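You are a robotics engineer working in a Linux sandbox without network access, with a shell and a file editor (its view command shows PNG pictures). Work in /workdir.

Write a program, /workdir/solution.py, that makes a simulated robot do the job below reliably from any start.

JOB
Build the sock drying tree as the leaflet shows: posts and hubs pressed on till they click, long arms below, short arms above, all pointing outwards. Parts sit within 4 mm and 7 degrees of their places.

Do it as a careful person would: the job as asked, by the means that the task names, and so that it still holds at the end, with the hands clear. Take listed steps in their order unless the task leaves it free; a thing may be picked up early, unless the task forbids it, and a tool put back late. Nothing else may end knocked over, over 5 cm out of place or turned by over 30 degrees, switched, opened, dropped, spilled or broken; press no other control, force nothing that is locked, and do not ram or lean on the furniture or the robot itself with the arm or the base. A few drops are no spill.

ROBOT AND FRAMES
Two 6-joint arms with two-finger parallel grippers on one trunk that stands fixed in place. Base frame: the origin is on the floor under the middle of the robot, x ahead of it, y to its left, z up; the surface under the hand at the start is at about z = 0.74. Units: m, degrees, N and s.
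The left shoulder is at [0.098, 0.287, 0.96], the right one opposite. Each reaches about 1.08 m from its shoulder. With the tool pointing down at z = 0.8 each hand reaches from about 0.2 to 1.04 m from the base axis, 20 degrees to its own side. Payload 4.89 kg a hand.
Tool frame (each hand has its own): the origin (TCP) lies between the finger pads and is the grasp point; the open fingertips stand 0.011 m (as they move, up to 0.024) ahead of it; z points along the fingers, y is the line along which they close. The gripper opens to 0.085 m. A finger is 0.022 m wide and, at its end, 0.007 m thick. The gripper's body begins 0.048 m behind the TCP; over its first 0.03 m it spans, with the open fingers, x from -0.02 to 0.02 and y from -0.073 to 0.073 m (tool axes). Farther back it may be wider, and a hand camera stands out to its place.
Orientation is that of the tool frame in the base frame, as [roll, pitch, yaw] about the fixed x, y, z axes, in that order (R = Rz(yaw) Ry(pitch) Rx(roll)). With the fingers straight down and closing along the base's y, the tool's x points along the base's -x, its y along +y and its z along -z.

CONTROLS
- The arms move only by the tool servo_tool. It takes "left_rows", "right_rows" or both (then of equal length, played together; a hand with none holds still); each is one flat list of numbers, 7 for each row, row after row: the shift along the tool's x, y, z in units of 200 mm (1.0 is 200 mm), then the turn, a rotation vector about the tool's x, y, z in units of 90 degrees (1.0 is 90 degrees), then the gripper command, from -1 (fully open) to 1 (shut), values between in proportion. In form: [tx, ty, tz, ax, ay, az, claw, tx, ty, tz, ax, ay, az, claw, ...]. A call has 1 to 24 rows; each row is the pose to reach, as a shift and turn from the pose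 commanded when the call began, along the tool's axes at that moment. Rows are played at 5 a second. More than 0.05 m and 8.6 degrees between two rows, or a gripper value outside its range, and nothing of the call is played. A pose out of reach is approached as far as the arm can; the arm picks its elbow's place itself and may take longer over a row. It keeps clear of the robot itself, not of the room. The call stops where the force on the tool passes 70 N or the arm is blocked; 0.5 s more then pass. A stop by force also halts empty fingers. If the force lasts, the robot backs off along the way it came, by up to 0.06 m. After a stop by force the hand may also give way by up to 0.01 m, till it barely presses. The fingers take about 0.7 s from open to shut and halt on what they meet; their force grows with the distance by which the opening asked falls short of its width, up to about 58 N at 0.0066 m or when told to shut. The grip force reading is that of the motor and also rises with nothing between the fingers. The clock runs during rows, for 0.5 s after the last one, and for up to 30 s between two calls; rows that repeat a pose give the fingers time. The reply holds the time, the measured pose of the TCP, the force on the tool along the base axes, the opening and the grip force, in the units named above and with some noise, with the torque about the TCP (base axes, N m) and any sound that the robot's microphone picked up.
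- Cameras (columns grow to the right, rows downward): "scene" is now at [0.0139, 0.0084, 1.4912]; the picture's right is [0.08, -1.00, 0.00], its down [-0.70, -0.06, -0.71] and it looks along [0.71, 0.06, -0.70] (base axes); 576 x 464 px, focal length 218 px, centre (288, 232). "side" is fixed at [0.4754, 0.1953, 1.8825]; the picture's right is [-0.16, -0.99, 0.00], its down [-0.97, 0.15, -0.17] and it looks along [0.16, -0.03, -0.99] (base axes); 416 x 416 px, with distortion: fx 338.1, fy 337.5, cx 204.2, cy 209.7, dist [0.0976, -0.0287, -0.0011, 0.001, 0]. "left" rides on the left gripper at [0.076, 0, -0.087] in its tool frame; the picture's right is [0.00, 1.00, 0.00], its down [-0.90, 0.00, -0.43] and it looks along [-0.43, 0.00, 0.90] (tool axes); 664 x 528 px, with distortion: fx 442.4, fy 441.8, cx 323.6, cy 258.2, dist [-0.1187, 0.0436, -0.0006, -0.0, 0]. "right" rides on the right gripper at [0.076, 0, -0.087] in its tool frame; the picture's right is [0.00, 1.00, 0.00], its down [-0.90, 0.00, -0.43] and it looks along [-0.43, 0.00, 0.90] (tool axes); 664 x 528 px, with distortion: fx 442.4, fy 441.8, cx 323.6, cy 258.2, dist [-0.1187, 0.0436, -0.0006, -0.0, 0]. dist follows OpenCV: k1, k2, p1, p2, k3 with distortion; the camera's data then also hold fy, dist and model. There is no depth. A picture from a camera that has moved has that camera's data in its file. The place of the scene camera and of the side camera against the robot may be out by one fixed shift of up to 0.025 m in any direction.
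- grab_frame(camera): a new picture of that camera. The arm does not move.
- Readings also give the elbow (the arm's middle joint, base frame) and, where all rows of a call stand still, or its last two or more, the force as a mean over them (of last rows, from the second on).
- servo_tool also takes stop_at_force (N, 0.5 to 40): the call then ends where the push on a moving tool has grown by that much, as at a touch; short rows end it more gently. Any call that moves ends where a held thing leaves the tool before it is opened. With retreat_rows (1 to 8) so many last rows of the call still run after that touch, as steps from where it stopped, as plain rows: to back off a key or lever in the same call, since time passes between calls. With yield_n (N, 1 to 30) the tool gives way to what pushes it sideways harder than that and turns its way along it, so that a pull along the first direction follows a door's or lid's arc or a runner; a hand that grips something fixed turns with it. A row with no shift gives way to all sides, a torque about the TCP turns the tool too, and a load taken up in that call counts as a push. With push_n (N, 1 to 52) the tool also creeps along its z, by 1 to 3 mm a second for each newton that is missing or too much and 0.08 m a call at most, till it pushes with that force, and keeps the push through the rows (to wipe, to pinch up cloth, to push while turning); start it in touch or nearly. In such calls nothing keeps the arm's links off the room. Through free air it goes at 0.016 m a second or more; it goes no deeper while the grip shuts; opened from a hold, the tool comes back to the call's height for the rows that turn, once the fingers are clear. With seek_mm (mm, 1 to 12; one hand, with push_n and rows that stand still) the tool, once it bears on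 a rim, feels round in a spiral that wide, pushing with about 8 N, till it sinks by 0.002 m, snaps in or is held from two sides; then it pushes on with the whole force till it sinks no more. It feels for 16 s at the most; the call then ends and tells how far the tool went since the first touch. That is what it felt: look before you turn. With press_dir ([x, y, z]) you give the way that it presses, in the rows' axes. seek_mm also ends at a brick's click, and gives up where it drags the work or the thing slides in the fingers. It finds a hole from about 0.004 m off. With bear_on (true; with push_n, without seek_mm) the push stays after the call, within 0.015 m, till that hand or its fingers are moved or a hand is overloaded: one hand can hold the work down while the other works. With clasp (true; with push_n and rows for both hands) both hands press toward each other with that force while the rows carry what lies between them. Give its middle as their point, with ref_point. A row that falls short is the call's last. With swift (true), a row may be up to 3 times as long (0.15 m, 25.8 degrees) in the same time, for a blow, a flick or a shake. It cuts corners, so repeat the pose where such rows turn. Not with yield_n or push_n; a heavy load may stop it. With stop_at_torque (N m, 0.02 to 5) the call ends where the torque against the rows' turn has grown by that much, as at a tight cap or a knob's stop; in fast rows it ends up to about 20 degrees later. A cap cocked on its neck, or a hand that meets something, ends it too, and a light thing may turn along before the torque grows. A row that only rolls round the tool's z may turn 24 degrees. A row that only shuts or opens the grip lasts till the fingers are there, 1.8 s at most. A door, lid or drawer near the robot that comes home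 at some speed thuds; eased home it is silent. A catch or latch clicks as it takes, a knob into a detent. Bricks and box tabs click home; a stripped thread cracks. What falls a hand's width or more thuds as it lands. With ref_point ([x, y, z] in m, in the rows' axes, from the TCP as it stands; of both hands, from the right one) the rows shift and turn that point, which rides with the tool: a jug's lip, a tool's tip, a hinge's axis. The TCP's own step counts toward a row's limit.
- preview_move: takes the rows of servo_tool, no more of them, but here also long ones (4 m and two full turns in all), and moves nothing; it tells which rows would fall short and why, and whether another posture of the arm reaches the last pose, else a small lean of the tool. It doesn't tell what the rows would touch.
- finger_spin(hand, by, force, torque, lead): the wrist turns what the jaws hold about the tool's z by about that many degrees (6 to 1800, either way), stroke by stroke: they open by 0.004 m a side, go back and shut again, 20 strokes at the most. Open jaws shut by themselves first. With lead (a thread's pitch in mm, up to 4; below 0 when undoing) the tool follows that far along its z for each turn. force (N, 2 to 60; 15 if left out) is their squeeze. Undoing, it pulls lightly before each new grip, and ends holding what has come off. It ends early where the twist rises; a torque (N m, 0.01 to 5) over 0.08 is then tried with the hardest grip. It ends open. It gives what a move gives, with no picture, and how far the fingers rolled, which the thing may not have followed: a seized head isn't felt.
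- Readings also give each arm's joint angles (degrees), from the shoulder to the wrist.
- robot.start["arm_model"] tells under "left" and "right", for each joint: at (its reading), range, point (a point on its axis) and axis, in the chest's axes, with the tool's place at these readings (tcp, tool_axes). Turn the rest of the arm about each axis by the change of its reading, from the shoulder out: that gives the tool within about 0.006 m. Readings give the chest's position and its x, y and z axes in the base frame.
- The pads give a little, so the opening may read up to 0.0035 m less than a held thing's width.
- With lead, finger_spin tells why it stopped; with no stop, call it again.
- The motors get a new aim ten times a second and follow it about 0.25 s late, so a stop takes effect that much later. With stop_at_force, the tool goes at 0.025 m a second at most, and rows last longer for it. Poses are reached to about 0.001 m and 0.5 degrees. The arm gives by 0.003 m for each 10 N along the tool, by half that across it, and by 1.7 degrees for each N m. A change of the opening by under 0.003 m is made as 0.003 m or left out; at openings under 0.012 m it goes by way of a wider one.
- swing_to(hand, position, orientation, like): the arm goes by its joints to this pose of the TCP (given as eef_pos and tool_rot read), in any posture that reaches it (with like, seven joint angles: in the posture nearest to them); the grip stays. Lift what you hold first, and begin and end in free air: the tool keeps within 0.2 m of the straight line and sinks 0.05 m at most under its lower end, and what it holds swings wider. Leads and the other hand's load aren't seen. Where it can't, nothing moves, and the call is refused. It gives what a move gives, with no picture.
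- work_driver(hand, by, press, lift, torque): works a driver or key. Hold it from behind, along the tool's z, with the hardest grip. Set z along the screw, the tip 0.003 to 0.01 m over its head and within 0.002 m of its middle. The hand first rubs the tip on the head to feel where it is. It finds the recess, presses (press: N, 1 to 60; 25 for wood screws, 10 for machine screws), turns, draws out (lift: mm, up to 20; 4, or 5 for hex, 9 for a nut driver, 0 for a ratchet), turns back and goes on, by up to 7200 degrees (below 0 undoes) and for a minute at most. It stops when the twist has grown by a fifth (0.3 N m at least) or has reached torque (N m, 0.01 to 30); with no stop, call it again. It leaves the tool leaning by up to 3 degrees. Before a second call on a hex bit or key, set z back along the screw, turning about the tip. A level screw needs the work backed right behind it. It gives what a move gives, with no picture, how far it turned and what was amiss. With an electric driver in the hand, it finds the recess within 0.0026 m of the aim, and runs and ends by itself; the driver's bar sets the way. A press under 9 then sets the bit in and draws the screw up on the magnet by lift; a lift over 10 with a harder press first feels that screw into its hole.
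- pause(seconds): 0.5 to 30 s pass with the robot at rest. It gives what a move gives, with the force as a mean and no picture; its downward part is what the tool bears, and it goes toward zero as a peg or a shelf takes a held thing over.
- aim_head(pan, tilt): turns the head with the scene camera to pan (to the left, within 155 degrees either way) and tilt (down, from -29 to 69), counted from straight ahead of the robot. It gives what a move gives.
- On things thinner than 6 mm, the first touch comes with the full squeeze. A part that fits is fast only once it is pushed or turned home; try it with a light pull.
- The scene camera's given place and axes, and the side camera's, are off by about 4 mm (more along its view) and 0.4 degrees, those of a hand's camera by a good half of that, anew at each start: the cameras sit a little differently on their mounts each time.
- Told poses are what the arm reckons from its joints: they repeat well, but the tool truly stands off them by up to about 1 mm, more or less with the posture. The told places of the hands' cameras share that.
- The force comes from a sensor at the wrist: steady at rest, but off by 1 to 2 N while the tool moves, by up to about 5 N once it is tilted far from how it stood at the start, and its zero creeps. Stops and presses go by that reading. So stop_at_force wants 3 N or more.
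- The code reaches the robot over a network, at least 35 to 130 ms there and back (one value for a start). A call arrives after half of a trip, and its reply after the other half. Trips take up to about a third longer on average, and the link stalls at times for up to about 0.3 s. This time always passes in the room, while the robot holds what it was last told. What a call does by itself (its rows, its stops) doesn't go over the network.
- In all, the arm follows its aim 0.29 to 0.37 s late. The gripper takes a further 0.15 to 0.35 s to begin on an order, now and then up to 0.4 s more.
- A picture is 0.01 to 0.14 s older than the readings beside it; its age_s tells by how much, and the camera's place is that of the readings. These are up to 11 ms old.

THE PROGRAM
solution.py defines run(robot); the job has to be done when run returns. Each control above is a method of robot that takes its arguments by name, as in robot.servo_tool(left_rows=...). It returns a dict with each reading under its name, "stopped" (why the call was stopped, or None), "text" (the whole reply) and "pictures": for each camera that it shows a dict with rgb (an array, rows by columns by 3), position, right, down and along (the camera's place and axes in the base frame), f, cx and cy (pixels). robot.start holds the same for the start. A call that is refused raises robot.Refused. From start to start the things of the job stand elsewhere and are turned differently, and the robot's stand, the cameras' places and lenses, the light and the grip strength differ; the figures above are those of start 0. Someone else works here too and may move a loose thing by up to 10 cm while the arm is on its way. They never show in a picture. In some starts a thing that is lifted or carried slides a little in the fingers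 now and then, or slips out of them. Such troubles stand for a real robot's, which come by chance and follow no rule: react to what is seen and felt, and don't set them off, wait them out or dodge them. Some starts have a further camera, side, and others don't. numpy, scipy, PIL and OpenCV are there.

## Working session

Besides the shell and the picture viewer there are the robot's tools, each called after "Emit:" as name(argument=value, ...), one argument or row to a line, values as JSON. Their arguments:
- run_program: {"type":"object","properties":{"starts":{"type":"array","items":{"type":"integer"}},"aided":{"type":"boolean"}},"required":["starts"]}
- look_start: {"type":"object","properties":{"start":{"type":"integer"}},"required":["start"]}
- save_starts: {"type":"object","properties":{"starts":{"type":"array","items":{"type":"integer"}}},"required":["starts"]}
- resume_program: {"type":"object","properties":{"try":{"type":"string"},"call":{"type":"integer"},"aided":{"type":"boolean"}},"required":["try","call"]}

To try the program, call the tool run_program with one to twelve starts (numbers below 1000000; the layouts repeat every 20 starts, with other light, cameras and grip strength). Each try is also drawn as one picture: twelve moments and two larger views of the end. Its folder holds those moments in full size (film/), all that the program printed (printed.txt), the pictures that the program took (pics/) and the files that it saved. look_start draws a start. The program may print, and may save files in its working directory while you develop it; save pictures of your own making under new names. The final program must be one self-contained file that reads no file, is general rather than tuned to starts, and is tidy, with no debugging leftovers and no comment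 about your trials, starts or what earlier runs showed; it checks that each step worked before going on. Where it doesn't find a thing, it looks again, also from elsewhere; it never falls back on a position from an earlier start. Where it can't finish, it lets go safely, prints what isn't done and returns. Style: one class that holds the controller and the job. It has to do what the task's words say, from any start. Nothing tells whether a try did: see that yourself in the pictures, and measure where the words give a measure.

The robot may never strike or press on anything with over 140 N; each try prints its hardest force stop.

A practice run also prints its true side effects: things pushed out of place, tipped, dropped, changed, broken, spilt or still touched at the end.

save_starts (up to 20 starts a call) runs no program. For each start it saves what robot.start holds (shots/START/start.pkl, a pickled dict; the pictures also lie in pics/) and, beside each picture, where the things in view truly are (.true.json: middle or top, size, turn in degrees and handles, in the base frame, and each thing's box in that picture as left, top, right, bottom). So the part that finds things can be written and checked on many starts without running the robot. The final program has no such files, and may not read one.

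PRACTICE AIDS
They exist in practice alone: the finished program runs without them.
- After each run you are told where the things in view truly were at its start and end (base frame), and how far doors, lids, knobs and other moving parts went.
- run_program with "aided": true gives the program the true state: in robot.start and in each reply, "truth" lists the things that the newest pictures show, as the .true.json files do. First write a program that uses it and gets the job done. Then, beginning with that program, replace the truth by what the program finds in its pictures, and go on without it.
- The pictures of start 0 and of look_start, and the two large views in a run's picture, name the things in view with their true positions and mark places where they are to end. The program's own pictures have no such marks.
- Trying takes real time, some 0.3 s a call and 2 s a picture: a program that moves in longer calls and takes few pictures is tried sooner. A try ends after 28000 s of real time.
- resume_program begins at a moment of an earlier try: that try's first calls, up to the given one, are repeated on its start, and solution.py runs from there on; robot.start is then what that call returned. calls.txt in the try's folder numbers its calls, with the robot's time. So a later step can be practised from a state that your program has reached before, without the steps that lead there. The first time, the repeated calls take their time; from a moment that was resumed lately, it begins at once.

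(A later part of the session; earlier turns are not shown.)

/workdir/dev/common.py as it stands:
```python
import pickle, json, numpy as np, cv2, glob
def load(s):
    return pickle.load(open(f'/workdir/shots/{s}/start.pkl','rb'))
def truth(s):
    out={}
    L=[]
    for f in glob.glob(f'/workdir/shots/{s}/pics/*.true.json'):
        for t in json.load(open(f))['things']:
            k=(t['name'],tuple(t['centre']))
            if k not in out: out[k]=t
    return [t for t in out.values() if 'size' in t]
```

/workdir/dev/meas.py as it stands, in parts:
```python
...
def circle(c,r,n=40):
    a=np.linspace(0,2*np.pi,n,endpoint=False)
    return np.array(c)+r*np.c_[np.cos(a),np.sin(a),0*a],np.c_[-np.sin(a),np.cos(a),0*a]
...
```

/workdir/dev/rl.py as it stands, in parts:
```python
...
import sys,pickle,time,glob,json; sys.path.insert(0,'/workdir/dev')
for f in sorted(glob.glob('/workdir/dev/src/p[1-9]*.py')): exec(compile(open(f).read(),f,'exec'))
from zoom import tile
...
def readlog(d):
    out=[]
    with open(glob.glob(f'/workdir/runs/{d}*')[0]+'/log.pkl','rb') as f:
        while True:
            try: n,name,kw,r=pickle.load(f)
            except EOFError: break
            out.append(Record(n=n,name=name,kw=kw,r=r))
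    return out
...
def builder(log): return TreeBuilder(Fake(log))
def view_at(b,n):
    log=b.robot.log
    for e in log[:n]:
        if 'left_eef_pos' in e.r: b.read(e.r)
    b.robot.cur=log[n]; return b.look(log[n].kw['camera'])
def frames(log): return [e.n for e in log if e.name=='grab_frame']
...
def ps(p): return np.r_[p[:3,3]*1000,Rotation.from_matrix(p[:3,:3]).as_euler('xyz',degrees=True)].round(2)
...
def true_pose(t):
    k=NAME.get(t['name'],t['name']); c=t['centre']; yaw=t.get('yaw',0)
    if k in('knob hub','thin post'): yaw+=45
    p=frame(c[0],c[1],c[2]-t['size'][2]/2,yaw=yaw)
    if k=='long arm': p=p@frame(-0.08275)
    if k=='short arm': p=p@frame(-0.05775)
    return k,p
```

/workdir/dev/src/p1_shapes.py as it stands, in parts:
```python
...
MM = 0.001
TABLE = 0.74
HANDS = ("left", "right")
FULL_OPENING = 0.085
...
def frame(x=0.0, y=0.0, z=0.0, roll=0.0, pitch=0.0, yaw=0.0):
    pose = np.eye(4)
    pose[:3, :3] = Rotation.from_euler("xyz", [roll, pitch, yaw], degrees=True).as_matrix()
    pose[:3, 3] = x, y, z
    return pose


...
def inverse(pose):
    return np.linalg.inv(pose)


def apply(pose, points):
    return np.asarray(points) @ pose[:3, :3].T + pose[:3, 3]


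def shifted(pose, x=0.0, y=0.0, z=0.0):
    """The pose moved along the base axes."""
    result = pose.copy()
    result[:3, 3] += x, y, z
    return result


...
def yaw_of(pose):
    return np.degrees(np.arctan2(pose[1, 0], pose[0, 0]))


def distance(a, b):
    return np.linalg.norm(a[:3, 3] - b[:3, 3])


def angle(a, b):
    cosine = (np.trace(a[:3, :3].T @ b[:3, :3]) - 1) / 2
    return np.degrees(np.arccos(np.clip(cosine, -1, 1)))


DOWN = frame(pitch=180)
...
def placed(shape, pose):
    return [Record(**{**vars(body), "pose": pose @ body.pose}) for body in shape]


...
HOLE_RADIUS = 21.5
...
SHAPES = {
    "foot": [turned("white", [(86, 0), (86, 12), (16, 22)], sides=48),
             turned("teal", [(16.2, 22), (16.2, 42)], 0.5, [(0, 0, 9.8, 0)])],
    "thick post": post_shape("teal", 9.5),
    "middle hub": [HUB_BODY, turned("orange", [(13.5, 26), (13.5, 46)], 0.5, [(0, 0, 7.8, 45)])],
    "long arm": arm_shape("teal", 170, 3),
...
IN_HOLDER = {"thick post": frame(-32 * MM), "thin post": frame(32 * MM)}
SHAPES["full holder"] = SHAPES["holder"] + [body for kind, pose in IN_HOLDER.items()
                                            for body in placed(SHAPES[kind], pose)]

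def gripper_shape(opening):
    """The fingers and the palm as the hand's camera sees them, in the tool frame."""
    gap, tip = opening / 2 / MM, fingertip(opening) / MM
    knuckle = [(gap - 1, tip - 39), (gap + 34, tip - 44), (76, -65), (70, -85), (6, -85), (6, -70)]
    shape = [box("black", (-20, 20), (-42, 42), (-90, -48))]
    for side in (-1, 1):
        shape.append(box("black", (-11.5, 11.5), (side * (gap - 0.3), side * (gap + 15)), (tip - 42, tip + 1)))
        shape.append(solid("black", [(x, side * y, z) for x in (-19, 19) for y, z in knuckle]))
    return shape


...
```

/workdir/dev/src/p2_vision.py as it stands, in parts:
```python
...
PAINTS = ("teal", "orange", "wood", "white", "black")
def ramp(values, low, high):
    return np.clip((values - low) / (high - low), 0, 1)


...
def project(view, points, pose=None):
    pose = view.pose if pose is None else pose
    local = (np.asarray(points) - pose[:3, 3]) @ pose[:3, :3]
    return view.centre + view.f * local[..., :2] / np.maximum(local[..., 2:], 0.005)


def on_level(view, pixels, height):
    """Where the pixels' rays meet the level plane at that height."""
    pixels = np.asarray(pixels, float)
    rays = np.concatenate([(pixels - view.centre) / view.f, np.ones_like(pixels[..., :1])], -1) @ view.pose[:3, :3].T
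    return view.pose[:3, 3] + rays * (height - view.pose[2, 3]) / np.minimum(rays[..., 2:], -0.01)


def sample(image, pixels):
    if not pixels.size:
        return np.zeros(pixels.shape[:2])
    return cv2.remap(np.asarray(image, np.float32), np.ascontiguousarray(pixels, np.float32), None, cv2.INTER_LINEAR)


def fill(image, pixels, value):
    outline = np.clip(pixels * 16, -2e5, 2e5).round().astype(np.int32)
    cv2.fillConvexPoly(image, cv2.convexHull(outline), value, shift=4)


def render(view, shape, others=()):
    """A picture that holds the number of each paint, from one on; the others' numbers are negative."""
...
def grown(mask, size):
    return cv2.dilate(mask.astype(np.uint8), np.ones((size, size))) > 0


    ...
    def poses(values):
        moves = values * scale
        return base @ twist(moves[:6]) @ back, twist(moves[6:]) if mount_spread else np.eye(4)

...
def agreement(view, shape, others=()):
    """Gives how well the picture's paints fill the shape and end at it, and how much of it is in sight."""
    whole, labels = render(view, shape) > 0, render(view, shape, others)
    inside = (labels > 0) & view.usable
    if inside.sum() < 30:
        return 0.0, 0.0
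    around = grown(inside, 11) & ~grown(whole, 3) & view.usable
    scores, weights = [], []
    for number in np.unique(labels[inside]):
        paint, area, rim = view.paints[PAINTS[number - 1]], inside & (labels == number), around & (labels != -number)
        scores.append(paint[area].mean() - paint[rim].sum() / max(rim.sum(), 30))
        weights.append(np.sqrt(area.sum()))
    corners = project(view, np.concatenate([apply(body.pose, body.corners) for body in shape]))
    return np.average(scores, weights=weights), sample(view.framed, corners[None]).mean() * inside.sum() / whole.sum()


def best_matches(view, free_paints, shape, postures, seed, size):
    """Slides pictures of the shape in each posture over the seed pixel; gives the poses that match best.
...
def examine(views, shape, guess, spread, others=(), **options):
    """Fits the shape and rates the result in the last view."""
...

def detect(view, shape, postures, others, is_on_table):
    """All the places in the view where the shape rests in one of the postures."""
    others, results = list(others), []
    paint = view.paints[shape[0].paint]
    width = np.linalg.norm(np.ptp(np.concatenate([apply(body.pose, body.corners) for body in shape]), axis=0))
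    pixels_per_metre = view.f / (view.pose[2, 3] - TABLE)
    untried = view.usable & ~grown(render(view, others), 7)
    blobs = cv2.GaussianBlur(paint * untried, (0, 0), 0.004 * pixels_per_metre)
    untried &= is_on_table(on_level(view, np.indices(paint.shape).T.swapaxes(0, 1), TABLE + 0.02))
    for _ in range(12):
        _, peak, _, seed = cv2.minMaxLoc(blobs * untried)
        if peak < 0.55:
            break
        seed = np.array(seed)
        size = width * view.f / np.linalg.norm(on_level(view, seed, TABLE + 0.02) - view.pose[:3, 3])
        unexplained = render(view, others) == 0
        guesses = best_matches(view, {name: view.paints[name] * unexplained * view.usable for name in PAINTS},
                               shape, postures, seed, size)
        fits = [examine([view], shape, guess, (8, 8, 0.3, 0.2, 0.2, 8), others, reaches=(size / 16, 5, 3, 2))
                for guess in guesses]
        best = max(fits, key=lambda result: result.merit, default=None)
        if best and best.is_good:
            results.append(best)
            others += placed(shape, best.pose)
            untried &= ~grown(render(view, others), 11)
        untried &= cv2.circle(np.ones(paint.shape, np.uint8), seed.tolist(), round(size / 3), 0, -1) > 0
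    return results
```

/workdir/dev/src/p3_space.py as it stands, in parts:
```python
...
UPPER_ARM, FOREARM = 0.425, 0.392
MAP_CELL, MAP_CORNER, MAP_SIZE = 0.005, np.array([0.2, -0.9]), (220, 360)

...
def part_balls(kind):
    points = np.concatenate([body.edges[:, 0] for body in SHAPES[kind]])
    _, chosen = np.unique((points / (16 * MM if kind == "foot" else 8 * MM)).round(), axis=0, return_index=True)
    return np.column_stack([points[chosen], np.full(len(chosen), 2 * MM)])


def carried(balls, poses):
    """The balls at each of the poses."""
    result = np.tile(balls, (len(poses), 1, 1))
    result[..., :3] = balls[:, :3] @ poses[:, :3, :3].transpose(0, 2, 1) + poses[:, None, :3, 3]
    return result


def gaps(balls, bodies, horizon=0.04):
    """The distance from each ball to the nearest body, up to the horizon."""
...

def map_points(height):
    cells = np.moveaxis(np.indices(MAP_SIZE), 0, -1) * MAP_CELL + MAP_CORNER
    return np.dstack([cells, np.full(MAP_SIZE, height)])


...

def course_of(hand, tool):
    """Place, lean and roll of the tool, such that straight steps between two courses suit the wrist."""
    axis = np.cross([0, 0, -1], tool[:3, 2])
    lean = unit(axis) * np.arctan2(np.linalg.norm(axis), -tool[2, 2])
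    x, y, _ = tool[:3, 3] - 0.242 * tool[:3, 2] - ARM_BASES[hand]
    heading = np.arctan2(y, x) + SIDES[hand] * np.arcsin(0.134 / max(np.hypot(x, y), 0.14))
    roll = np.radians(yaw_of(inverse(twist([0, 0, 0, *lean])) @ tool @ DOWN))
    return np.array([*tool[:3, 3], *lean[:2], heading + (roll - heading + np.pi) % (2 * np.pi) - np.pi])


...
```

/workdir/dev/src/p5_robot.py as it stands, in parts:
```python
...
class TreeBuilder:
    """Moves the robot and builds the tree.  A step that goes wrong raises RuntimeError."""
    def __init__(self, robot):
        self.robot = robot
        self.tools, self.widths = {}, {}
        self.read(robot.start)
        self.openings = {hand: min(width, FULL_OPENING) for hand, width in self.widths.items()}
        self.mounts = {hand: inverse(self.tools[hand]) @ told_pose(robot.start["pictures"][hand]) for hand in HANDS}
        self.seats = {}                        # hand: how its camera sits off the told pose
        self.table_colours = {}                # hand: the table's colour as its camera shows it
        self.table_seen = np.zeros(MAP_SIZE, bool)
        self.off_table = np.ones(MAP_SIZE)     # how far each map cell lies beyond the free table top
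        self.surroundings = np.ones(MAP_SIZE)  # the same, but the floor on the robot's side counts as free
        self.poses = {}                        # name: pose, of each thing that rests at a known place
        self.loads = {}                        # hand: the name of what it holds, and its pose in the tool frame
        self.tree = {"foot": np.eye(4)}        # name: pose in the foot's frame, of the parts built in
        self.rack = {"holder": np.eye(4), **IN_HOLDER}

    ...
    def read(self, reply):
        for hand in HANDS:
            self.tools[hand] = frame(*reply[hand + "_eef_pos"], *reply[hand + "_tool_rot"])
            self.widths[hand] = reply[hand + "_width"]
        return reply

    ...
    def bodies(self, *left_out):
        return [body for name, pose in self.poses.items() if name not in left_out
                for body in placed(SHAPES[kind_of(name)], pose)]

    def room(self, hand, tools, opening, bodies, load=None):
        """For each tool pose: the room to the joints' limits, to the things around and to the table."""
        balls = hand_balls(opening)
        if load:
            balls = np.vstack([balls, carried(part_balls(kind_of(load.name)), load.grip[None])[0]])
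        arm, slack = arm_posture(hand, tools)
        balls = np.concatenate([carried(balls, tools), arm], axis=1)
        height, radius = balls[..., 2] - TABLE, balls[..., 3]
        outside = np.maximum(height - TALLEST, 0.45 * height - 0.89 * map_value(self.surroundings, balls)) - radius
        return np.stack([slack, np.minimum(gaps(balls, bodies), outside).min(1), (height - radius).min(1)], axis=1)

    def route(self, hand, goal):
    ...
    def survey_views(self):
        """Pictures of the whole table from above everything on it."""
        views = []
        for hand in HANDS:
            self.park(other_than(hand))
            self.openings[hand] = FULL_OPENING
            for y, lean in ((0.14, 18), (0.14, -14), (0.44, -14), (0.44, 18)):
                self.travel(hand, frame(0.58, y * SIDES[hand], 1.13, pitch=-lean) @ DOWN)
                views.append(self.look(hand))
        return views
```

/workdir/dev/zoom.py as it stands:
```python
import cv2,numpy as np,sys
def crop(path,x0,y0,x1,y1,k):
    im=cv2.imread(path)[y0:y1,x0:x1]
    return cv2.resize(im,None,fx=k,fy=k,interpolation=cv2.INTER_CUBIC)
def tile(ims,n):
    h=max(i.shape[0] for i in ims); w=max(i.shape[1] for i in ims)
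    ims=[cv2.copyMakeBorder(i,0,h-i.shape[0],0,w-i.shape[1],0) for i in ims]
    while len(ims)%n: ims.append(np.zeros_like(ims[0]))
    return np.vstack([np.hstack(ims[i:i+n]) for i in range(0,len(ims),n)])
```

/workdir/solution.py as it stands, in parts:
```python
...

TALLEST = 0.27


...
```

View /workdir/view/a.png

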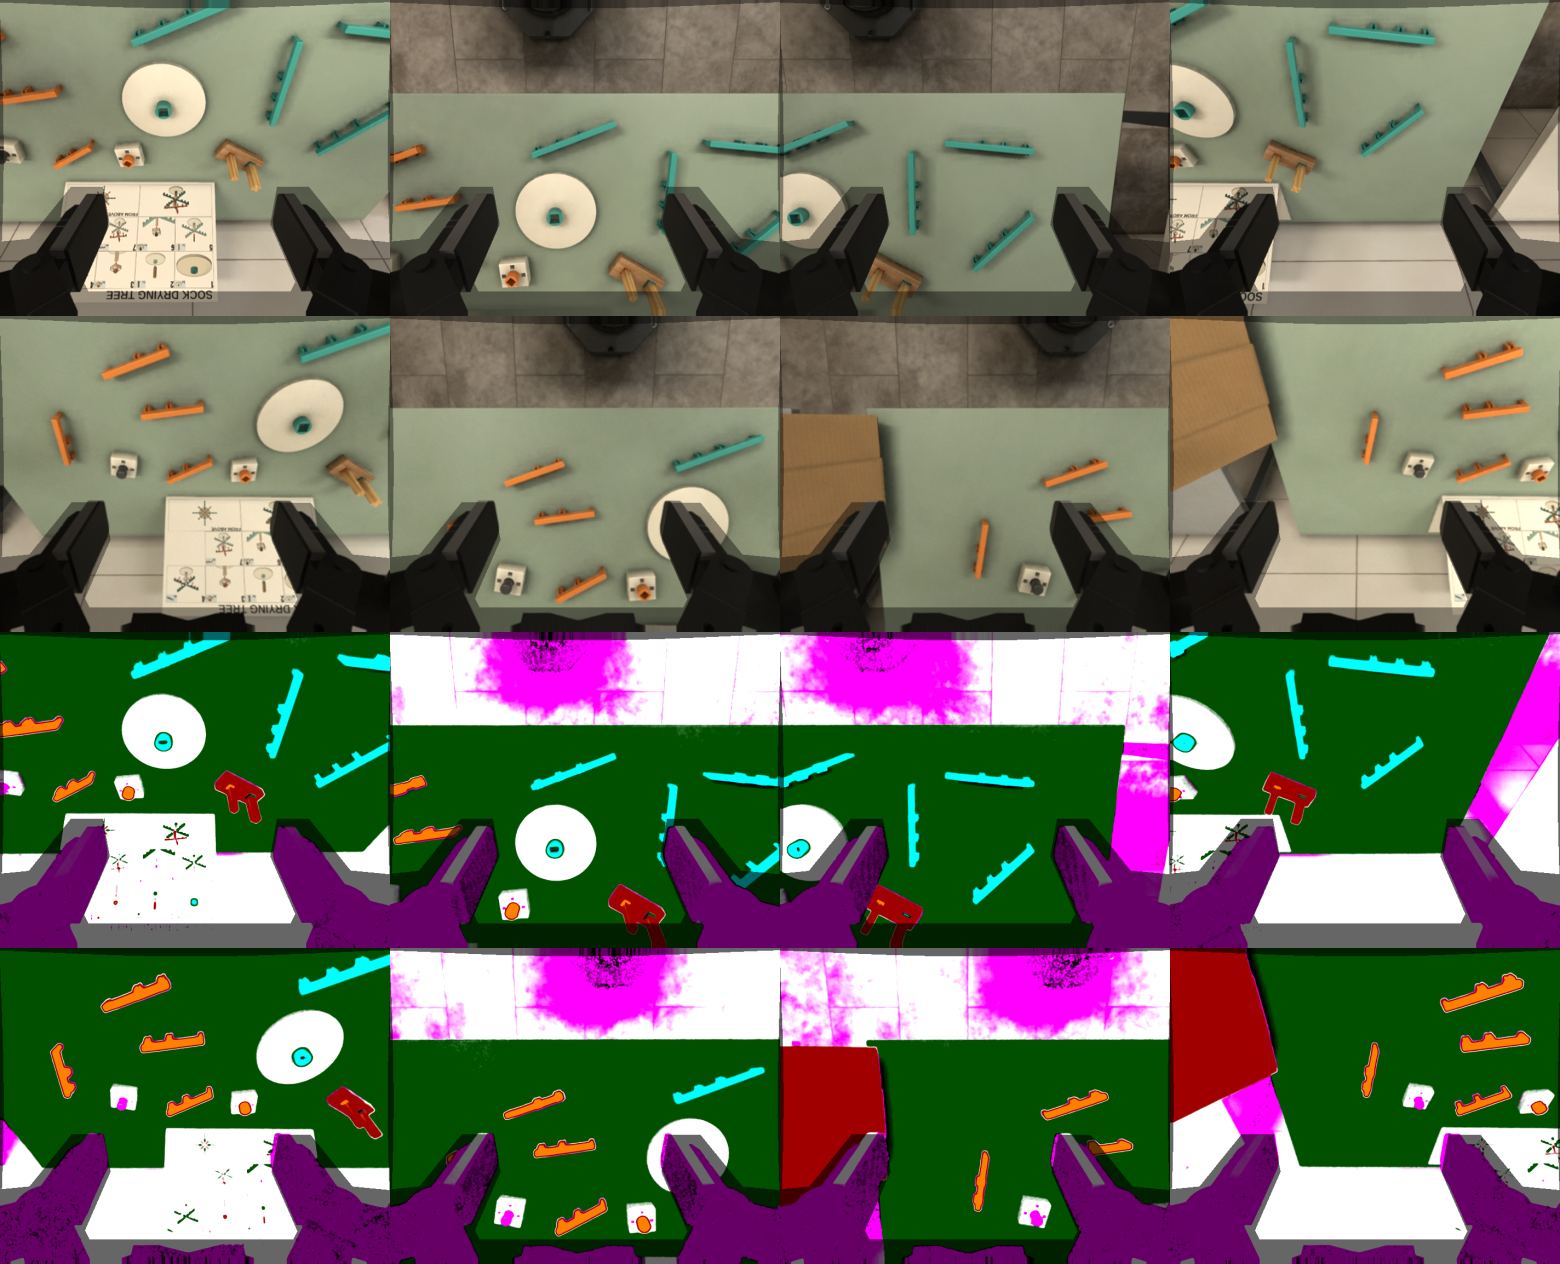

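```bash
cd /workdir; python - <<'E'
p='dev/src/p2_vision.py'; s=open(p).read()
s=s.replace('''    return np.average(scores, weights=weights), sample(view.framed, corners[None]).mean() * inside.sum() / whole.sum()''','''    score = np.exp(np.average(np.log(np.maximum(scores, 0.02)), weights=weights))
    return score, sample(view.framed, corners[None]).mean() * inside.sum() / whole.sum()''')
s=s.replace('''def detect(view, shape, postures, others, is_on_table):
    """All the places in the view where the shape rests in one of the postures."""''','''def detect(view, shape, postures, others, area):
    """All the places in the view, and in that area of the map, where the shape rests in one of the postures."""''')
s=s.replace('''    untried &= is_on_table(on_level(view, np.indices(paint.shape).T.swapaxes(0, 1), TABLE + 0.02))''','''    untried &= map_value(area, on_level(view, np.indices(paint.shape[::-1]).T, TABLE + 0.02))''')
open(p,'w').write(s)
p='dev/src/p3_space.py'; s=open(p).read()
s=s.replace('''MAP_CELL, MAP_CORNER, MAP_SIZE = 0.005, np.array([0.2, -0.9]), (220, 360)''','''TALLEST = 0.27
MAP_CELL, MAP_CORNER, MAP_SIZE = 0.01, np.array([0.2, -0.95, TABLE]), (110, 190)''')
a=s.index('def map_points'); b=s.index('def course_of')
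s=s[:a]+'''def map_points():
    return np.dstack([*np.indices(MAP_SIZE), np.zeros(MAP_SIZE)]) * MAP_CELL + MAP_CORNER


def map_value(grid, points):
    """Looks the points up in a flat or a spatial map."""
    cells = (np.asarray(points)[..., :grid.ndim] - MAP_CORNER[:grid.ndim]) / MAP_CELL
    return ndimage.map_coordinates(grid, np.moveaxis(cells, -1, 0), order=int(grid.dtype != bool), mode="nearest")


def closed(region, radius):
    """The region with its holes filled, and its inlets up to twice that radius wide."""
    wider = ndimage.distance_transform_edt(~region) * MAP_CELL <= radius
    return ndimage.binary_fill_holes(region | (ndimage.distance_transform_edt(wider) * MAP_CELL > radius))


def free_space(table):
    """A spatial map of the distance to what may stand where no table top was seen.

    Beside and behind the table that may rise steeply.  On the table it is taken to stand as the
    leaflet does, leaning back and with upright sides.
    """
    heights = np.full(MAP_SIZE, TALLEST)
    if table.any():
        outline = np.zeros(MAP_SIZE, np.uint8)
        fill(outline, np.argwhere(table)[:, ::-1], 1)
        standing = ndimage.binary_opening((outline > 0) & ~table, np.ones((5, 5)))
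        depth = np.arange(MAP_SIZE[0])[:, None]
        front = ndimage.minimum_filter1d(np.where(standing, depth, MAP_SIZE[0]).min(axis=0), 13)
        cells = np.where(standing, depth - front + 1, ndimage.distance_transform_edt(outline == 0))
        heights = np.minimum(2 * MAP_CELL * cells, TALLEST)
        heights[:np.argwhere(table)[:, 0].min()] = 0
        heights[depth < outline.argmax(axis=0)] = 0
    return (ndimage.distance_transform_edt(np.arange(42) * MAP_CELL >= heights[..., None]) - 0.5) * MAP_CELL


'''+s[b:]
open(p,'w').write(s)
p='dev/src/p5_robot.py'; s=open(p).read()
s=s.replace('''        self.off_table = np.ones(MAP_SIZE)     # how far each map cell lies beyond the free table top
        self.surroundings = np.ones(MAP_SIZE)  # the same, but the floor on the robot's side counts as free
''','''        self.table_edge = np.zeros(MAP_SIZE)   # how far each map cell lies inside the free table top
        self.free_space = free_space(self.table_seen)
''')
s=s.replace('''        height, radius = balls[..., 2] - TABLE, balls[..., 3]
        outside = np.maximum(height - TALLEST, 0.45 * height - 0.89 * map_value(self.surroundings, balls)) - radius
        return np.stack([slack, np.minimum(gaps(balls, bodies), outside).min(1), (height - radius).min(1)], axis=1)
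''','''        around = np.minimum(gaps(balls, bodies), map_value(self.free_space, balls) - balls[..., 3])
        return np.stack([slack, around.min(1), (balls[..., 2] - balls[..., 3]).min(1) - TABLE], axis=1)
''')
s=s.replace('((0.14, 18), (0.14, -14), (0.44, -14), (0.44, 18))','((0.14, 15), (0.14, -14), (0.44, -14), (0.44, 15))')
s+='''
    def map_table(self, views=()):
        """Adds the table top in the views to the map, and what lies under the known things."""
        for view in views:
            is_table = cv2.erode(view.paints["table"] * view.usable, np.ones((3, 3)))
            self.table_seen |= sample(is_table, project(view, map_points())) > 0.7
        points = np.dstack([map_points() + [0, 0, 0.012], np.zeros(MAP_SIZE)])
        table = ndimage.binary_opening(self.table_seen) | (gaps(points, self.bodies()) < 0.02)
        table = closed(table, 0.02)
        labels, _ = ndimage.label(table)
        if not table.any():
            raise RuntimeError("the table is not in sight")
        table = labels == np.bincount(labels[table]).argmax()
        self.table_edge = ndimage.distance_transform_edt(table) * MAP_CELL
        self.free_space = free_space(table)

    def group(self, name):
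        """The things that are joined to this one, with their poses in a common frame."""
        return self.tree if name in self.tree else self.rack if name in self.rack else {name: np.eye(4)}

    def note(self, name, pose):
        """Notes the pose of the frame of the thing's group."""
        self.poses.update({member: pose @ place for member, place in self.group(name).items()})

    def identify(self, views, names, may_lie=False):
        """Searches the views for these things, which are all of one kind, and notes those that it finds."""
        shape = joined(self.group(names[0]))
        others = self.bodies(*names, *self.group(names[0]))
        area = closed(self.table_edge > 0, 0.1)
        results = [result for view in views
                   for result in detect(view, shape, postures(shape, may_lie), others, area)]
        taken = []
        for result in sorted(results, key=lambda result: -result.merit - result.in_sight):
            middle = apply(result.pose, [*shape[0].middle, ])
            if len(taken) < len(names) and gaps(np.append(middle, 0)[None], sum(taken, others))[0] > 0.01:
                self.note(names[len(taken)], result.pose)
                taken.append(placed(shape, result.pose))
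        return len(taken)
'''
open(p,'w').write(s)
E
cat > dev/src/p4_job.py <<'E'


# ---------------------------------------------------------------------------------------------
# The tree, and the ways to hold its parts
# ---------------------------------------------------------------------------------------------

QUARTERS = [frame(yaw=yaw) for yaw in range(0, 360, 90)]

# The leaflet's steps: how many of each kind, the first seat in the foot's frame, and how deep it goes in.
STEPS = {
    "thick post": Record(count=1, seat=frame(z=0.022), depth=0.020),
    "middle hub": Record(count=1, seat=frame(z=0.104), depth=0.018),
    "long arm": Record(count=4, seat=frame(HOLE_RADIUS * MM, 0, 0.108), depth=0.020),
    "thin post": Record(count=1, seat=frame(z=0.130, yaw=45), depth=0.020),
    "knob hub": Record(count=1, seat=frame(z=0.212, yaw=45), depth=0.018),
    "short arm": Record(count=4, seat=frame(yaw=45) @ frame(HOLE_RADIUS * MM, 0, 0.216), depth=0.020),
}


def names_of(kind):
    count = STEPS[kind].count if kind in STEPS else 1
    return [kind] if count == 1 else [f"{kind} {number + 1}" for number in range(count)]


def kind_of(name):
    return name.rstrip(" 1234")


def other_than(hand):
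    return HANDS[1 - HANDS.index(hand)]


def joined(members):
    return [body for name, place in members.items() for body in placed(SHAPES[kind_of(name)], place)]


def postures(shape, may_lie):
    """The poses in which the shape may rest on a level top with its middle over the origin."""
    corners = np.concatenate([apply(body.pose, body.corners) for body in shape])
    size = np.ptp(corners, axis=0)
    is_square = abs(size[0] - size[1]) < MM
    result = []
    for roll in (0, 90, 180, 270) if may_lie else (0,):
        turn = frame(roll=roll)
        low, high = apply(turn, corners).min(axis=0), apply(turn, corners).max(axis=0)
        rest = shifted(turn, *-(low + high)[:2] / 2, -low[2])
        yaws = range(0, 90 if is_square and roll % 180 == 0 else 360, 6 if size.max() > 0.09 else 10)
        result += [frame(yaw=yaw) @ rest for yaw in yaws if not (is_square and roll == 270)]
    return result
E
python - <<'E'
p='/workdir/dev/src/p1_shapes.py'; s=open(p).read()
a=s.index('SHAPES["full holder"]'); b=s.index('def gripper_shape')
s=s[:a]+'\n\n'+s[b:]
open(p,'w').write(s)
E
cat > dev/t2.py <<'E'
exec(open('/workdir/dev/rl.py').read())
def err(kind,pose,s):
    best=None
    for t in truth(s):
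        k,p=true_pose(t)
        if k!=kind: continue
        d=inverse(p)@pose; y=yaw_of(d)
        if 'arm' not in k and k!='holder': y=(y+45)%90-45
        e=(round(np.linalg.norm(d[:2,3])*1000,1),round(y,1))
        if best is None or e<best: best=e
    return best and tuple(map(float,best))
ims=[]
for d in sys.argv[1:]:
    L=readlog(d); b=builder(L); s=int(d.split('start')[1])%20
    V=[view_at(b,n) for n in frames(L)[:8]]
    t=time.time(); b.map_table(V); out=[]
    for kind in ('foot','holder','middle hub','knob hub','long arm','short arm'):
        t0=time.time(); n=b.identify(V,names_of(kind)); out.append(f'{kind[:6]} {time.time()-t0:.1f}s '+' '.join(str(err(kind,b.poses[k],s)) if k in b.poses else 'MISSING' for k in names_of(kind)))
    b.map_table(); print(d,round(time.time()-t,1),' | '.join(out),flush=True)
    pickle.dump((b.poses,b.table_seen),open(f'/workdir/view/stock_{s}.pkl','wb'))
    h=(b.free_space<0).sum(2)*9
    im=np.dstack([h,np.maximum(h,(b.table_edge>0)*90),h]).astype(np.uint8); im=cv2.resize(im,None,fx=2,fy=2,interpolation=0)
    for bd in b.bodies(): fill(im,((apply(bd.pose,bd.corners)-MAP_CORNER)[:,1::-1]/MAP_CELL+.25)*2,(0,128,255))
    ims.append(im[::-1,::-1])
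cv2.imwrite('view/a.png',tile(ims,min(4,len(ims))))
E
python dev/t2.py 007_start0 007_start1
```

```text
007_start0 30.1 foot 6.9s (2.4, 1.7) | holder 1.8s (3.8, -0.3) | middle 7.2s (3.1, 0.5) | knob h 7.1s (7.5, -0.6) | long a 3.4s (4.0, 0.3) (4.3, 0.0) (2.9, 0.1) (3.2, 0.3) | short  3.4s (4.0, 0.6) (2.2, -0.1) (7.7, 0.1) (5.9, 0.3)
007_start1 44.7 foot 11.1s (0.6, 1.1) | holder 3.1s (1.2, -0.7) | middle 11.7s (0.6, 0.5) | knob h 13.0s (3.1, 0.0) | long a 2.6s (1.1, -0.2) (0.7, -0.3) (1.0, -0.6) (0.9, -0.2) | short  3.0s (2.2, -0.6) (2.0, -0.3) (2.6, -0.7) (5.3, 0.0)
```

```bash
cd /workdir; python - <<'E'
p='dev/src/p2_vision.py'; s=open(p).read()
a=s.index('def detect')
s=s[:a]+'''def detect(view, shape, postures, others, area):
    """All the places in the view, and in that area of the map, where the shape rests in one of the postures."""
    others, results = list(others), []
    width = np.linalg.norm(np.ptp(np.concatenate([apply(body.pose, body.corners) for body in shape]), axis=0))
    places = on_level(view, np.indices(view.usable.shape[::-1]).T, TABLE + 0.02)
    sizes = width * view.f / np.linalg.norm(places - view.pose[:3, 3], axis=2)

    def unexplained():
        labels = render(view, others)
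        return {paint: view.paints[paint] * (view.usable & ~grown(labels == number, 5))
                for number, paint in enumerate(PAINTS, 1)}

    paints = unexplained()
    blobs = cv2.GaussianBlur(paints[shape[0].paint], (0, 0), 0.003 * sizes.max() / width)
    _, labels, boxes, _ = cv2.connectedComponentsWithStats((blobs > 0.5).astype(np.uint8))
    extent = boxes[:, 2:4].max(axis=1)[labels] / sizes
    untried = (blobs > 0.5) & (extent > 0.3) & (extent < 2.5) & map_value(area, places)
    for _ in range(12):
        if not untried.any():
            break
        seed = np.array(cv2.minMaxLoc(cv2.blur(blobs, (15, 15)) * untried)[3])
        size = sizes[seed[1], seed[0]]
        fits = [examine([view], shape, guess, (8, 8, 0.3, 0.2, 0.2, 8), others, reaches=(size / 16, 5, 3, 2))
                for guess in best_matches(view, paints, shape, postures, seed, size)]
        best = max(fits, key=lambda result: result.merit, default=None)
        if best and best.is_good:
            results.append(best)
            others += placed(shape, best.pose)
            paints = unexplained()
            untried &= ~grown(render(view, placed(shape, best.pose)), 11)
        untried &= cv2.circle(np.ones(untried.shape, np.uint8), seed.tolist(), round(size / 2.5), 0, -1) > 0
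    return results
'''
open(p,'w').write(s)
E
python dev/t2.py 007_start0 007_start1
```

```text
007_start0 22.4 foot 4.2s (2.4, 1.7) | holder 2.0s (3.8, -0.3) | middle 5.0s (3.1, 0.4) | knob h 4.1s (7.5, -0.7) | long a 3.4s (4.0, 0.3) (4.3, 0.0) (2.9, 0.1) (3.2, 0.4) | short  3.5s (4.0, 0.6) (2.2, -0.1) (7.7, 0.1) (5.9, 0.3)
007_start1 23.2 foot 5.5s (0.6, 1.1) | holder 2.6s (1.2, -0.7) | middle 5.0s (0.6, 0.5) | knob h 4.0s (3.1, 0.0) | long a 2.8s (1.1, -0.2) (0.7, -0.3) (1.0, -0.6) (0.9, -0.2) | short  3.1s (2.2, -0.6) (2.0, -0.3) (2.6, -0.7) (5.3, 0.0)
```

View /workdir/view/a.png

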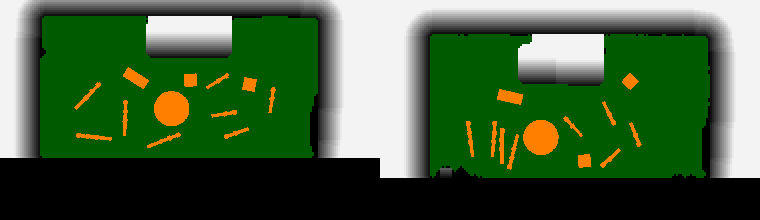

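```bash
cd /workdir; sed -i 's/np.ones((5, 5)))\n        depth/XX/; s/standing = ndimage.binary_opening((outline > 0) \& ~table, np.ones((5, 5)))/standing = ndimage.binary_opening((outline > 0) \& ~table, np.ones((5, 9)))/' dev/src/p3_space.py
cat >> dev/src/p4_job.py <<'E'


def grasps(opening, width, tools):
    """The ways to hold one kind of part: tool poses in its frame, each with a cost and whether it suits building."""
    return Record(opening=opening, width=width, tools=np.array([tool for tool, _, _ in tools]),
                  costs=np.array([cost for _, cost, _ in tools]), builds=np.array([builds for _, _, builds in tools]))


def all_round(height, leaning_height):
    return ([(turn @ frame(z=height) @ DOWN, 0.0, True) for turn in QUARTERS]
            + [(turn @ frame(z=leaning_height, pitch=lean) @ DOWN, 0.6, False) for turn in QUARTERS for lean in (-25,)])


def along_arm(places):
    return [(frame(x, 0, 0.035, pitch=lean) @ frame(yaw=yaw) @ DOWN, 0.3 * (x != places[0]) + 0.02 * abs(lean),
             (x, yaw, lean) == (places[0], 0, 0))
            for x, yaw, lean in product(places, (0, 180), (0, -25, 25))]


GRASPS = {
    "foot": grasps(0.06, 0.026, all_round(0.050, 0.052)),
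    "thick post": grasps(0.045, 0.019, all_round(0.087, 0.087)),
    "thin post": grasps(0.042, 0.015, all_round(0.087, 0.087)),
    "middle hub": grasps(FULL_OPENING, 0.059, all_round(0.028, 0.030)),
    "knob hub": grasps(FULL_OPENING, 0.059, all_round(0.028, 0.030)),
    "long arm": grasps(0.034, 0.012, along_arm((0.032, 0.0905))),
    "short arm": grasps(0.034, 0.012, along_arm((0.032, 0.0855))),
}
HOVER, CLOSE = 0.075, 0.04     # heights over a grasp from which the hand looks at the part
LIFT = 0.06                    # how far a part is raised straight up
MOVING_COST = 1.0              # the price of carrying a part to another spot, in the units of the grasps' costs
NO_WAY = 100.0


def seats(kind):
    return np.array([turn @ STEPS[kind].seat for turn in QUARTERS])


def tree_with(kinds):
    """The members of a tree that has all the parts of these kinds."""
    return {"foot": np.eye(4), **{name: seat for kind in kinds for name, seat in zip(names_of(kind), seats(kind))}}
E
cat > dev/src/p6_plan.py <<'E'

    # ----- Planning -----

    def handling(self, kind, poses, bodies, rises, to_build):
        """The cost, by pose of the part, hand and grasp, of holding it there and at these heights above."""
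        ways = GRASPS[kind]
        chosen = ways.builds if to_build else np.ones_like(ways.builds)
        tools = np.repeat((np.asarray(poses)[:, None] @ ways.tools[chosen])[:, :, None], len(rises), axis=2)
        tools[..., 2, 3] += rises
        costs = np.full((len(poses), len(HANDS), len(chosen)), NO_WAY)
        for number, hand in enumerate(HANDS):
            room = self.room(hand, tools.reshape(-1, 4, 4), ways.opening, bodies) * [1, 1, 3]
            room = room.min(axis=1).reshape(tools.shape[:3]).min(axis=2)
            costs[:, number, chosen] = np.where(room > 0.002, ways.costs[chosen] + ramp(-room, -0.015, 0) / 2, NO_WAY)
        return costs

    def fetching(self, kind, pose, bodies, to_build=False):
        """The cost, by hand and grasp, of picking a part up from that pose or of putting it down there."""
        costs = self.handling(kind, [pose], bodies, (0, CLOSE / 2, LIFT), to_build)[0]
        column = carried(part_balls(kind), np.array([shifted(pose, z=z) for z in np.arange(LIFT, 0.25, 0.03)]))
        return costs + NO_WAY * (gaps(column, bodies).min() < 0.012)

    def seating(self, kind, site, bodies):
        """The cost, by seat, hand and grasp, of building a part of that kind into a tree at the site."""
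        return self.handling(kind, site @ seats(kind), bodies, (0, STEPS[kind].depth + 0.02), True)

    def outlook(self, kind, site, *left_out):
        """The bodies in the way when parts of that kind are built into a tree at the site."""
        kinds = list(STEPS)[:list(STEPS).index(kind) + (STEPS[kind].count > 1)]
        tree = tree_with(kinds)
        gone = [name for name in self.poses if kind_of(name) in ("foot", *kinds) and kind_of(name) != kind]
        return self.bodies(*gone, *self.tree, *left_out), placed(joined(tree), site)

    def assignment(self, kind, site):
        """Pairs the loose parts of a kind with free seats; gives the steps, the cheapest first.

        A step without a hand is one whose part has to be moved to another spot beforehand.
        """
        names = [name for name in names_of(kind) if name not in self.tree]
        free = [number for number, seat in enumerate(seats(kind))
                if not any(np.allclose(seat, taken) for taken in self.tree.values())]
        loose, tree = self.outlook(kind, site, *names_of(kind))
        at_seats = self.seating(kind, site, loose + placed(joined(tree_with(steps_before(kind))), site))[free]
        if STEPS[kind].count > 1 and gaps(carried(part_balls(kind), site @ seats(kind)),
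                                          loose, 0.02).min() < 0.015:
            at_seats += NO_WAY
        steps = []
        for name in names:
            loose, tree = self.outlook(kind, site, name)
            costs = self.fetching(kind, self.poses[name], loose + tree, True) + at_seats
            if name not in self.rack and self.is_underfoot(name, self.poses[name], site):
                costs += NO_WAY
            for number, cost, at_seat in zip(free, costs, at_seats):
                hand, grasp = np.unravel_index(cost.argmin(), cost.shape)
                is_direct = cost.min() < NO_WAY
                steps.append(Record(name=name, seat=seats(kind)[number], grasp=grasp,
                                    hand=HANDS[hand] if is_direct else None,
                                    cost=cost.min() if is_direct else at_seat.min() + MOVING_COST * (1 + 4 * (name in self.rack))))
        table = np.array([step.cost for step in steps]).reshape(len(names), len(free))
        return sorted((steps[row * len(free) + column] for row, column in zip(*linear_sum_assignment(table))),
                      key=lambda step: step.cost)

    def is_underfoot(self, name, pose, site):
        """Whether a part at that pose is in the way of a foot that has yet to be moved to the site."""
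        balls = carried(part_balls(kind_of(name)), pose[None])
        return distance(site, self.poses["foot"]) > 0.005 and gaps(balls, placed(SHAPES["foot"], site)).min() < 0.012

    def transfer(self, name, spots, bodies):
        """The cheapest way to carry a part to one of the spots, among these bodies."""
        kind = kind_of(name)
        costs = np.array([self.fetching(kind, spot, bodies) for spot in spots]) + self.fetching(kind, self.poses[name], bodies)
        spot, hand, grasp = np.unravel_index(costs.argmin(), costs.shape)
        return Record(cost=costs.min(), spot=spots[spot], hand=HANDS[hand], grasp=grasp)

    def choose_site(self):
        """Where the foot should stand, so that the tree is built with the fewest and the roomiest moves."""
        foot = self.poses["foot"]
        loose = [name for name in self.poses if name not in self.rack and name not in self.tree]
        sites = [(0.0, foot)]
        for x, y in product(np.arange(0.44, 0.8, 0.025), np.arange(-0.25, 0.26, 0.025)):
            site = frame(x, y, TABLE)
            if map_value(self.table_edge, [[x, y]])[0] > 0.11 and not self.is_underfoot("holder", self.poses["holder"], site):
                least = MOVING_COST * (1 + sum(self.is_underfoot(name, self.poses[name], site) for name in loose))
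                sites += [(least + distance(site, foot), site @ frame(yaw=yaw)) for yaw in range(0, 90, 15)]
        best_cost, best_site = NO_WAY, None
        for least, site in sorted(sites, key=lambda item: item[0]):
            if least > best_cost - 0.5:
                break
            cost = 0.0 if site is foot else MOVING_COST + distance(site, foot)
            for kind in reversed(STEPS):
                if cost < best_cost:
                    cost += sum(step.cost for step in self.assignment(kind, site))
            if cost < best_cost and site is not foot:
                staying = self.bodies("foot", *(name for name in loose if self.is_underfoot(name, self.poses[name], site)))
                cost += self.transfer("foot", site @ np.array(QUARTERS), staying).cost
            if cost < best_cost:
                best_cost, best_site = cost, site
        if best_site is None:
            raise RuntimeError("there is no place where the hands could build the tree")
        self.dbg = best_cost
        return best_site

    def choose_spot(self, name, site):
        """A way to carry the part to a free spot from which it can be built into a tree at the site."""
        kind, pose = kind_of(name), self.poses[name]
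        loose, tree = self.outlook(kind, site, name)
        at_seats, now = self.seating(kind, site, loose + placed(joined(tree_with(steps_before(kind))), site)), self.bodies(name)
        needed = at_seats.min(axis=(1, 2)) < NO_WAY
        spots = [frame(x, y, TABLE, yaw=yaw) for x, y, yaw
                 in product(np.arange(0.42, 0.86, 0.04), np.arange(-0.52, 0.53, 0.04), range(0, 360, 45))]
        best = Record(cost=NO_WAY)
        for spot in sorted(spots, key=lambda spot: distance(spot, pose) + angle(spot, pose) / 900):
            effort = distance(spot, pose) + angle(spot, pose) / 900
            if effort > best.cost - 0.1:
                break
            balls = carried(part_balls(kind), spot[None])
            if map_value(self.table_edge, balls).min() < 0.04 or gaps(balls, now + tree[:1]).min() < 0.03:
                continue
            later = (self.fetching(kind, spot, loose + tree, True) + at_seats).min(axis=(1, 2))[needed]
            if later.min() < NO_WAY:
                way = self.transfer(name, [spot], now)
                way.cost += effort + np.minimum(later, 2).mean() - at_seats.min(axis=(1, 2))[needed].mean()
                best = min(best, way, key=lambda way: way.cost)
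        if best.cost >= NO_WAY:
            raise RuntimeError(f"no hand can move the {kind} to a better spot")
        return best
E
cat >> dev/src/p4_job.py <<'E'


def steps_before(kind):
    return list(STEPS)[:list(STEPS).index(kind)]
E
cat > dev/t3.py <<'E'
exec(open('/workdir/dev/rl.py').read())
def synthetic(s):
    b=TreeBuilder(Record(start=load(s))); T=truth(s); cnt={}
    P=dict()
    for t in T:
        k,p=true_pose(t)
        if 'arm' in k: cnt[k]=cnt.get(k,0)+1; P[f'{k} {cnt[k]}']=p
        else: P[k]=p
    if 'holder' not in P: P['holder']=P['thick post']@inverse(IN_HOLDER['thick post'])
    if distance(P['holder']@IN_HOLDER['thick post'],P['thick post'])>.01: P['holder']=P['holder']@frame(yaw=180)
    lf=P.pop('leaflet',None); b.poses=P; b.note('holder',P['holder'])
    xs=[apply(bd.pose,bd.corners) for bd in b.bodies()]; xs=np.concatenate(xs)
    if lf is None: lf=frame(xs[np.abs(xs[:,1])<.25,0].max()+.12,0.03,TABLE,yaw=-90)
    m=map_points(); l=np.abs(apply(inverse(lf),m)); x0=min(xs[:,0].min()-.03,lf[0,3]-.57)
    b.table_seen=(m[...,0]>x0)&(m[...,0]<x0+.71)&(np.abs(m[...,1]-(xs[:,1].max()+xs[:,1].min())/2)<.69)&~((l[...,0]<.21)&(l[...,1]<.097))
    b.map_table(); return b
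if __name__=='__main__' and 'NOMAIN' not in globals():
  for s in map(int,sys.argv[1:]):
    b=synthetic(s); t=time.time()
    try: site=b.choose_site()
    except RuntimeError as e: print(s,e); continue
    steps=[st for k in STEPS for st in b.assignment(k,site)]
    print(s,f'{time.time()-t:.1f}s cost {b.dbg:.2f} moved {distance(site,b.poses["foot"]):.2f}',ps(site)[[0,1,5]],''.join(st.hand[0] if st.hand else '*' for st in steps),flush=True)
E
(python dev/t3.py 0 1 2 3 4 5 6 7 8 9 > view/o1.txt &) ; timeout 550 python dev/t3.py 10 11 12 13 14 15 16 17 18 19; cat view/o1.txt
```

```text
Traceback (most recent call last):
  File "/workdir/dev/t3.py", line 1, in <module>
    exec(open('/workdir/dev/rl.py').read())
    ~~~~^^^^^^^^^^^^^^^^^^^^^^^^^^^^^^^^^^^
  File "<string>", line 3, in <module>
  File "/workdir/dev/src/p6_plan.py", line 4
    def handling(self, kind, poses, bodies, rises, to_build):
IndentationError: unexpected indent
Traceback (most recent call last):
  File "/workdir/dev/t3.py", line 1, in <module>
    exec(open('/workdir/dev/rl.py').read())
    ~~~~^^^^^^^^^^^^^^^^^^^^^^^^^^^^^^^^^^^
  File "<string>", line 3, in <module>
  File "/workdir/dev/src/p6_plan.py", line 4
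    def handling(self, kind, poses, bodies, rises, to_build):
IndentationError: unexpected indent
```

```bash
cd /workdir; python - <<'E'
p='dev/rl.py'; s=open(p).read()
s=s.replace("for f in sorted(glob.glob('/workdir/dev/src/p[1-9]*.py')): exec(compile(open(f).read(),f,'exec'))","import os; os.environ['OMP_NUM_THREADS']=os.environ['OPENBLAS_NUM_THREADS']='1'\n_src=''.join(open(f).read() for f in sorted(glob.glob('/workdir/dev/src/p[1-9]*.py'))); open('/workdir/view/all.py','w').write(_src); exec(compile(_src,'/workdir/view/all.py','exec'))")
open(p,'w').write(s)
E
(python dev/t3.py 0 1 2 3 4 5 6 7 8 9 > view/o1.txt 2>&1 &) ; timeout 550 python dev/t3.py 10 11 12 13 14 15 16 17 18 19; cat view/o1.txt
```

```text
10 6.5s cost 1.97 moved 0.10 [540. -25.  45.] llrllllrrlrr
11 8.9s cost 2.69 moved 0.02 [740. -25.  75.] lllllrlrrrl*
12 18.0s cost 4.85 moved 0.19 [665.  25.  45.] l*lllll*rrr*
13 23.0s cost 4.18 moved 0.26 [565. 200.  45.] lrll**lrrrrr
14 8.6s cost 2.68 moved 0.02 [740.  75.   0.] lrlll*lrllll
15 25.7s cost 4.80 moved 0.14 [640. 125.  60.] l*lll*lrrrr*
16 13.0s cost 3.42 moved 0.09 [765. -25.  30.] lrlrl*lrrrrr
17 2.9s cost 2.13 moved 0.06 [740.  25.  60.] llrllllrrrlr
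18 10.6s cost 1.69 moved 0.03 [715. -25.  45.] lrlllllrlrrl
19 2.0s cost 1.91 moved 0.04 [765. -50.  60.] lllrrllrrrlr
0 22.6s cost 3.73 moved 0.06 [690. 100.  60.] l*lll*lrrrlr
1 16.8s cost 3.28 moved 0.04 [590. 175.  60.] lllll*lrrrrr
2 1.7s cost 1.88 moved 0.01 [715. -75.  30.] lllllllrlrrr
3 22.5s cost 2.85 moved 0.00 [ 657.  114. -152.] llll**lrrrll
4 17.2s cost 3.23 moved 0.02 [715. 175.  15.] llllrlllrll*
5 14.3s cost 4.19 moved 0.11 [640.  50.  30.] lllllllrrr**
```

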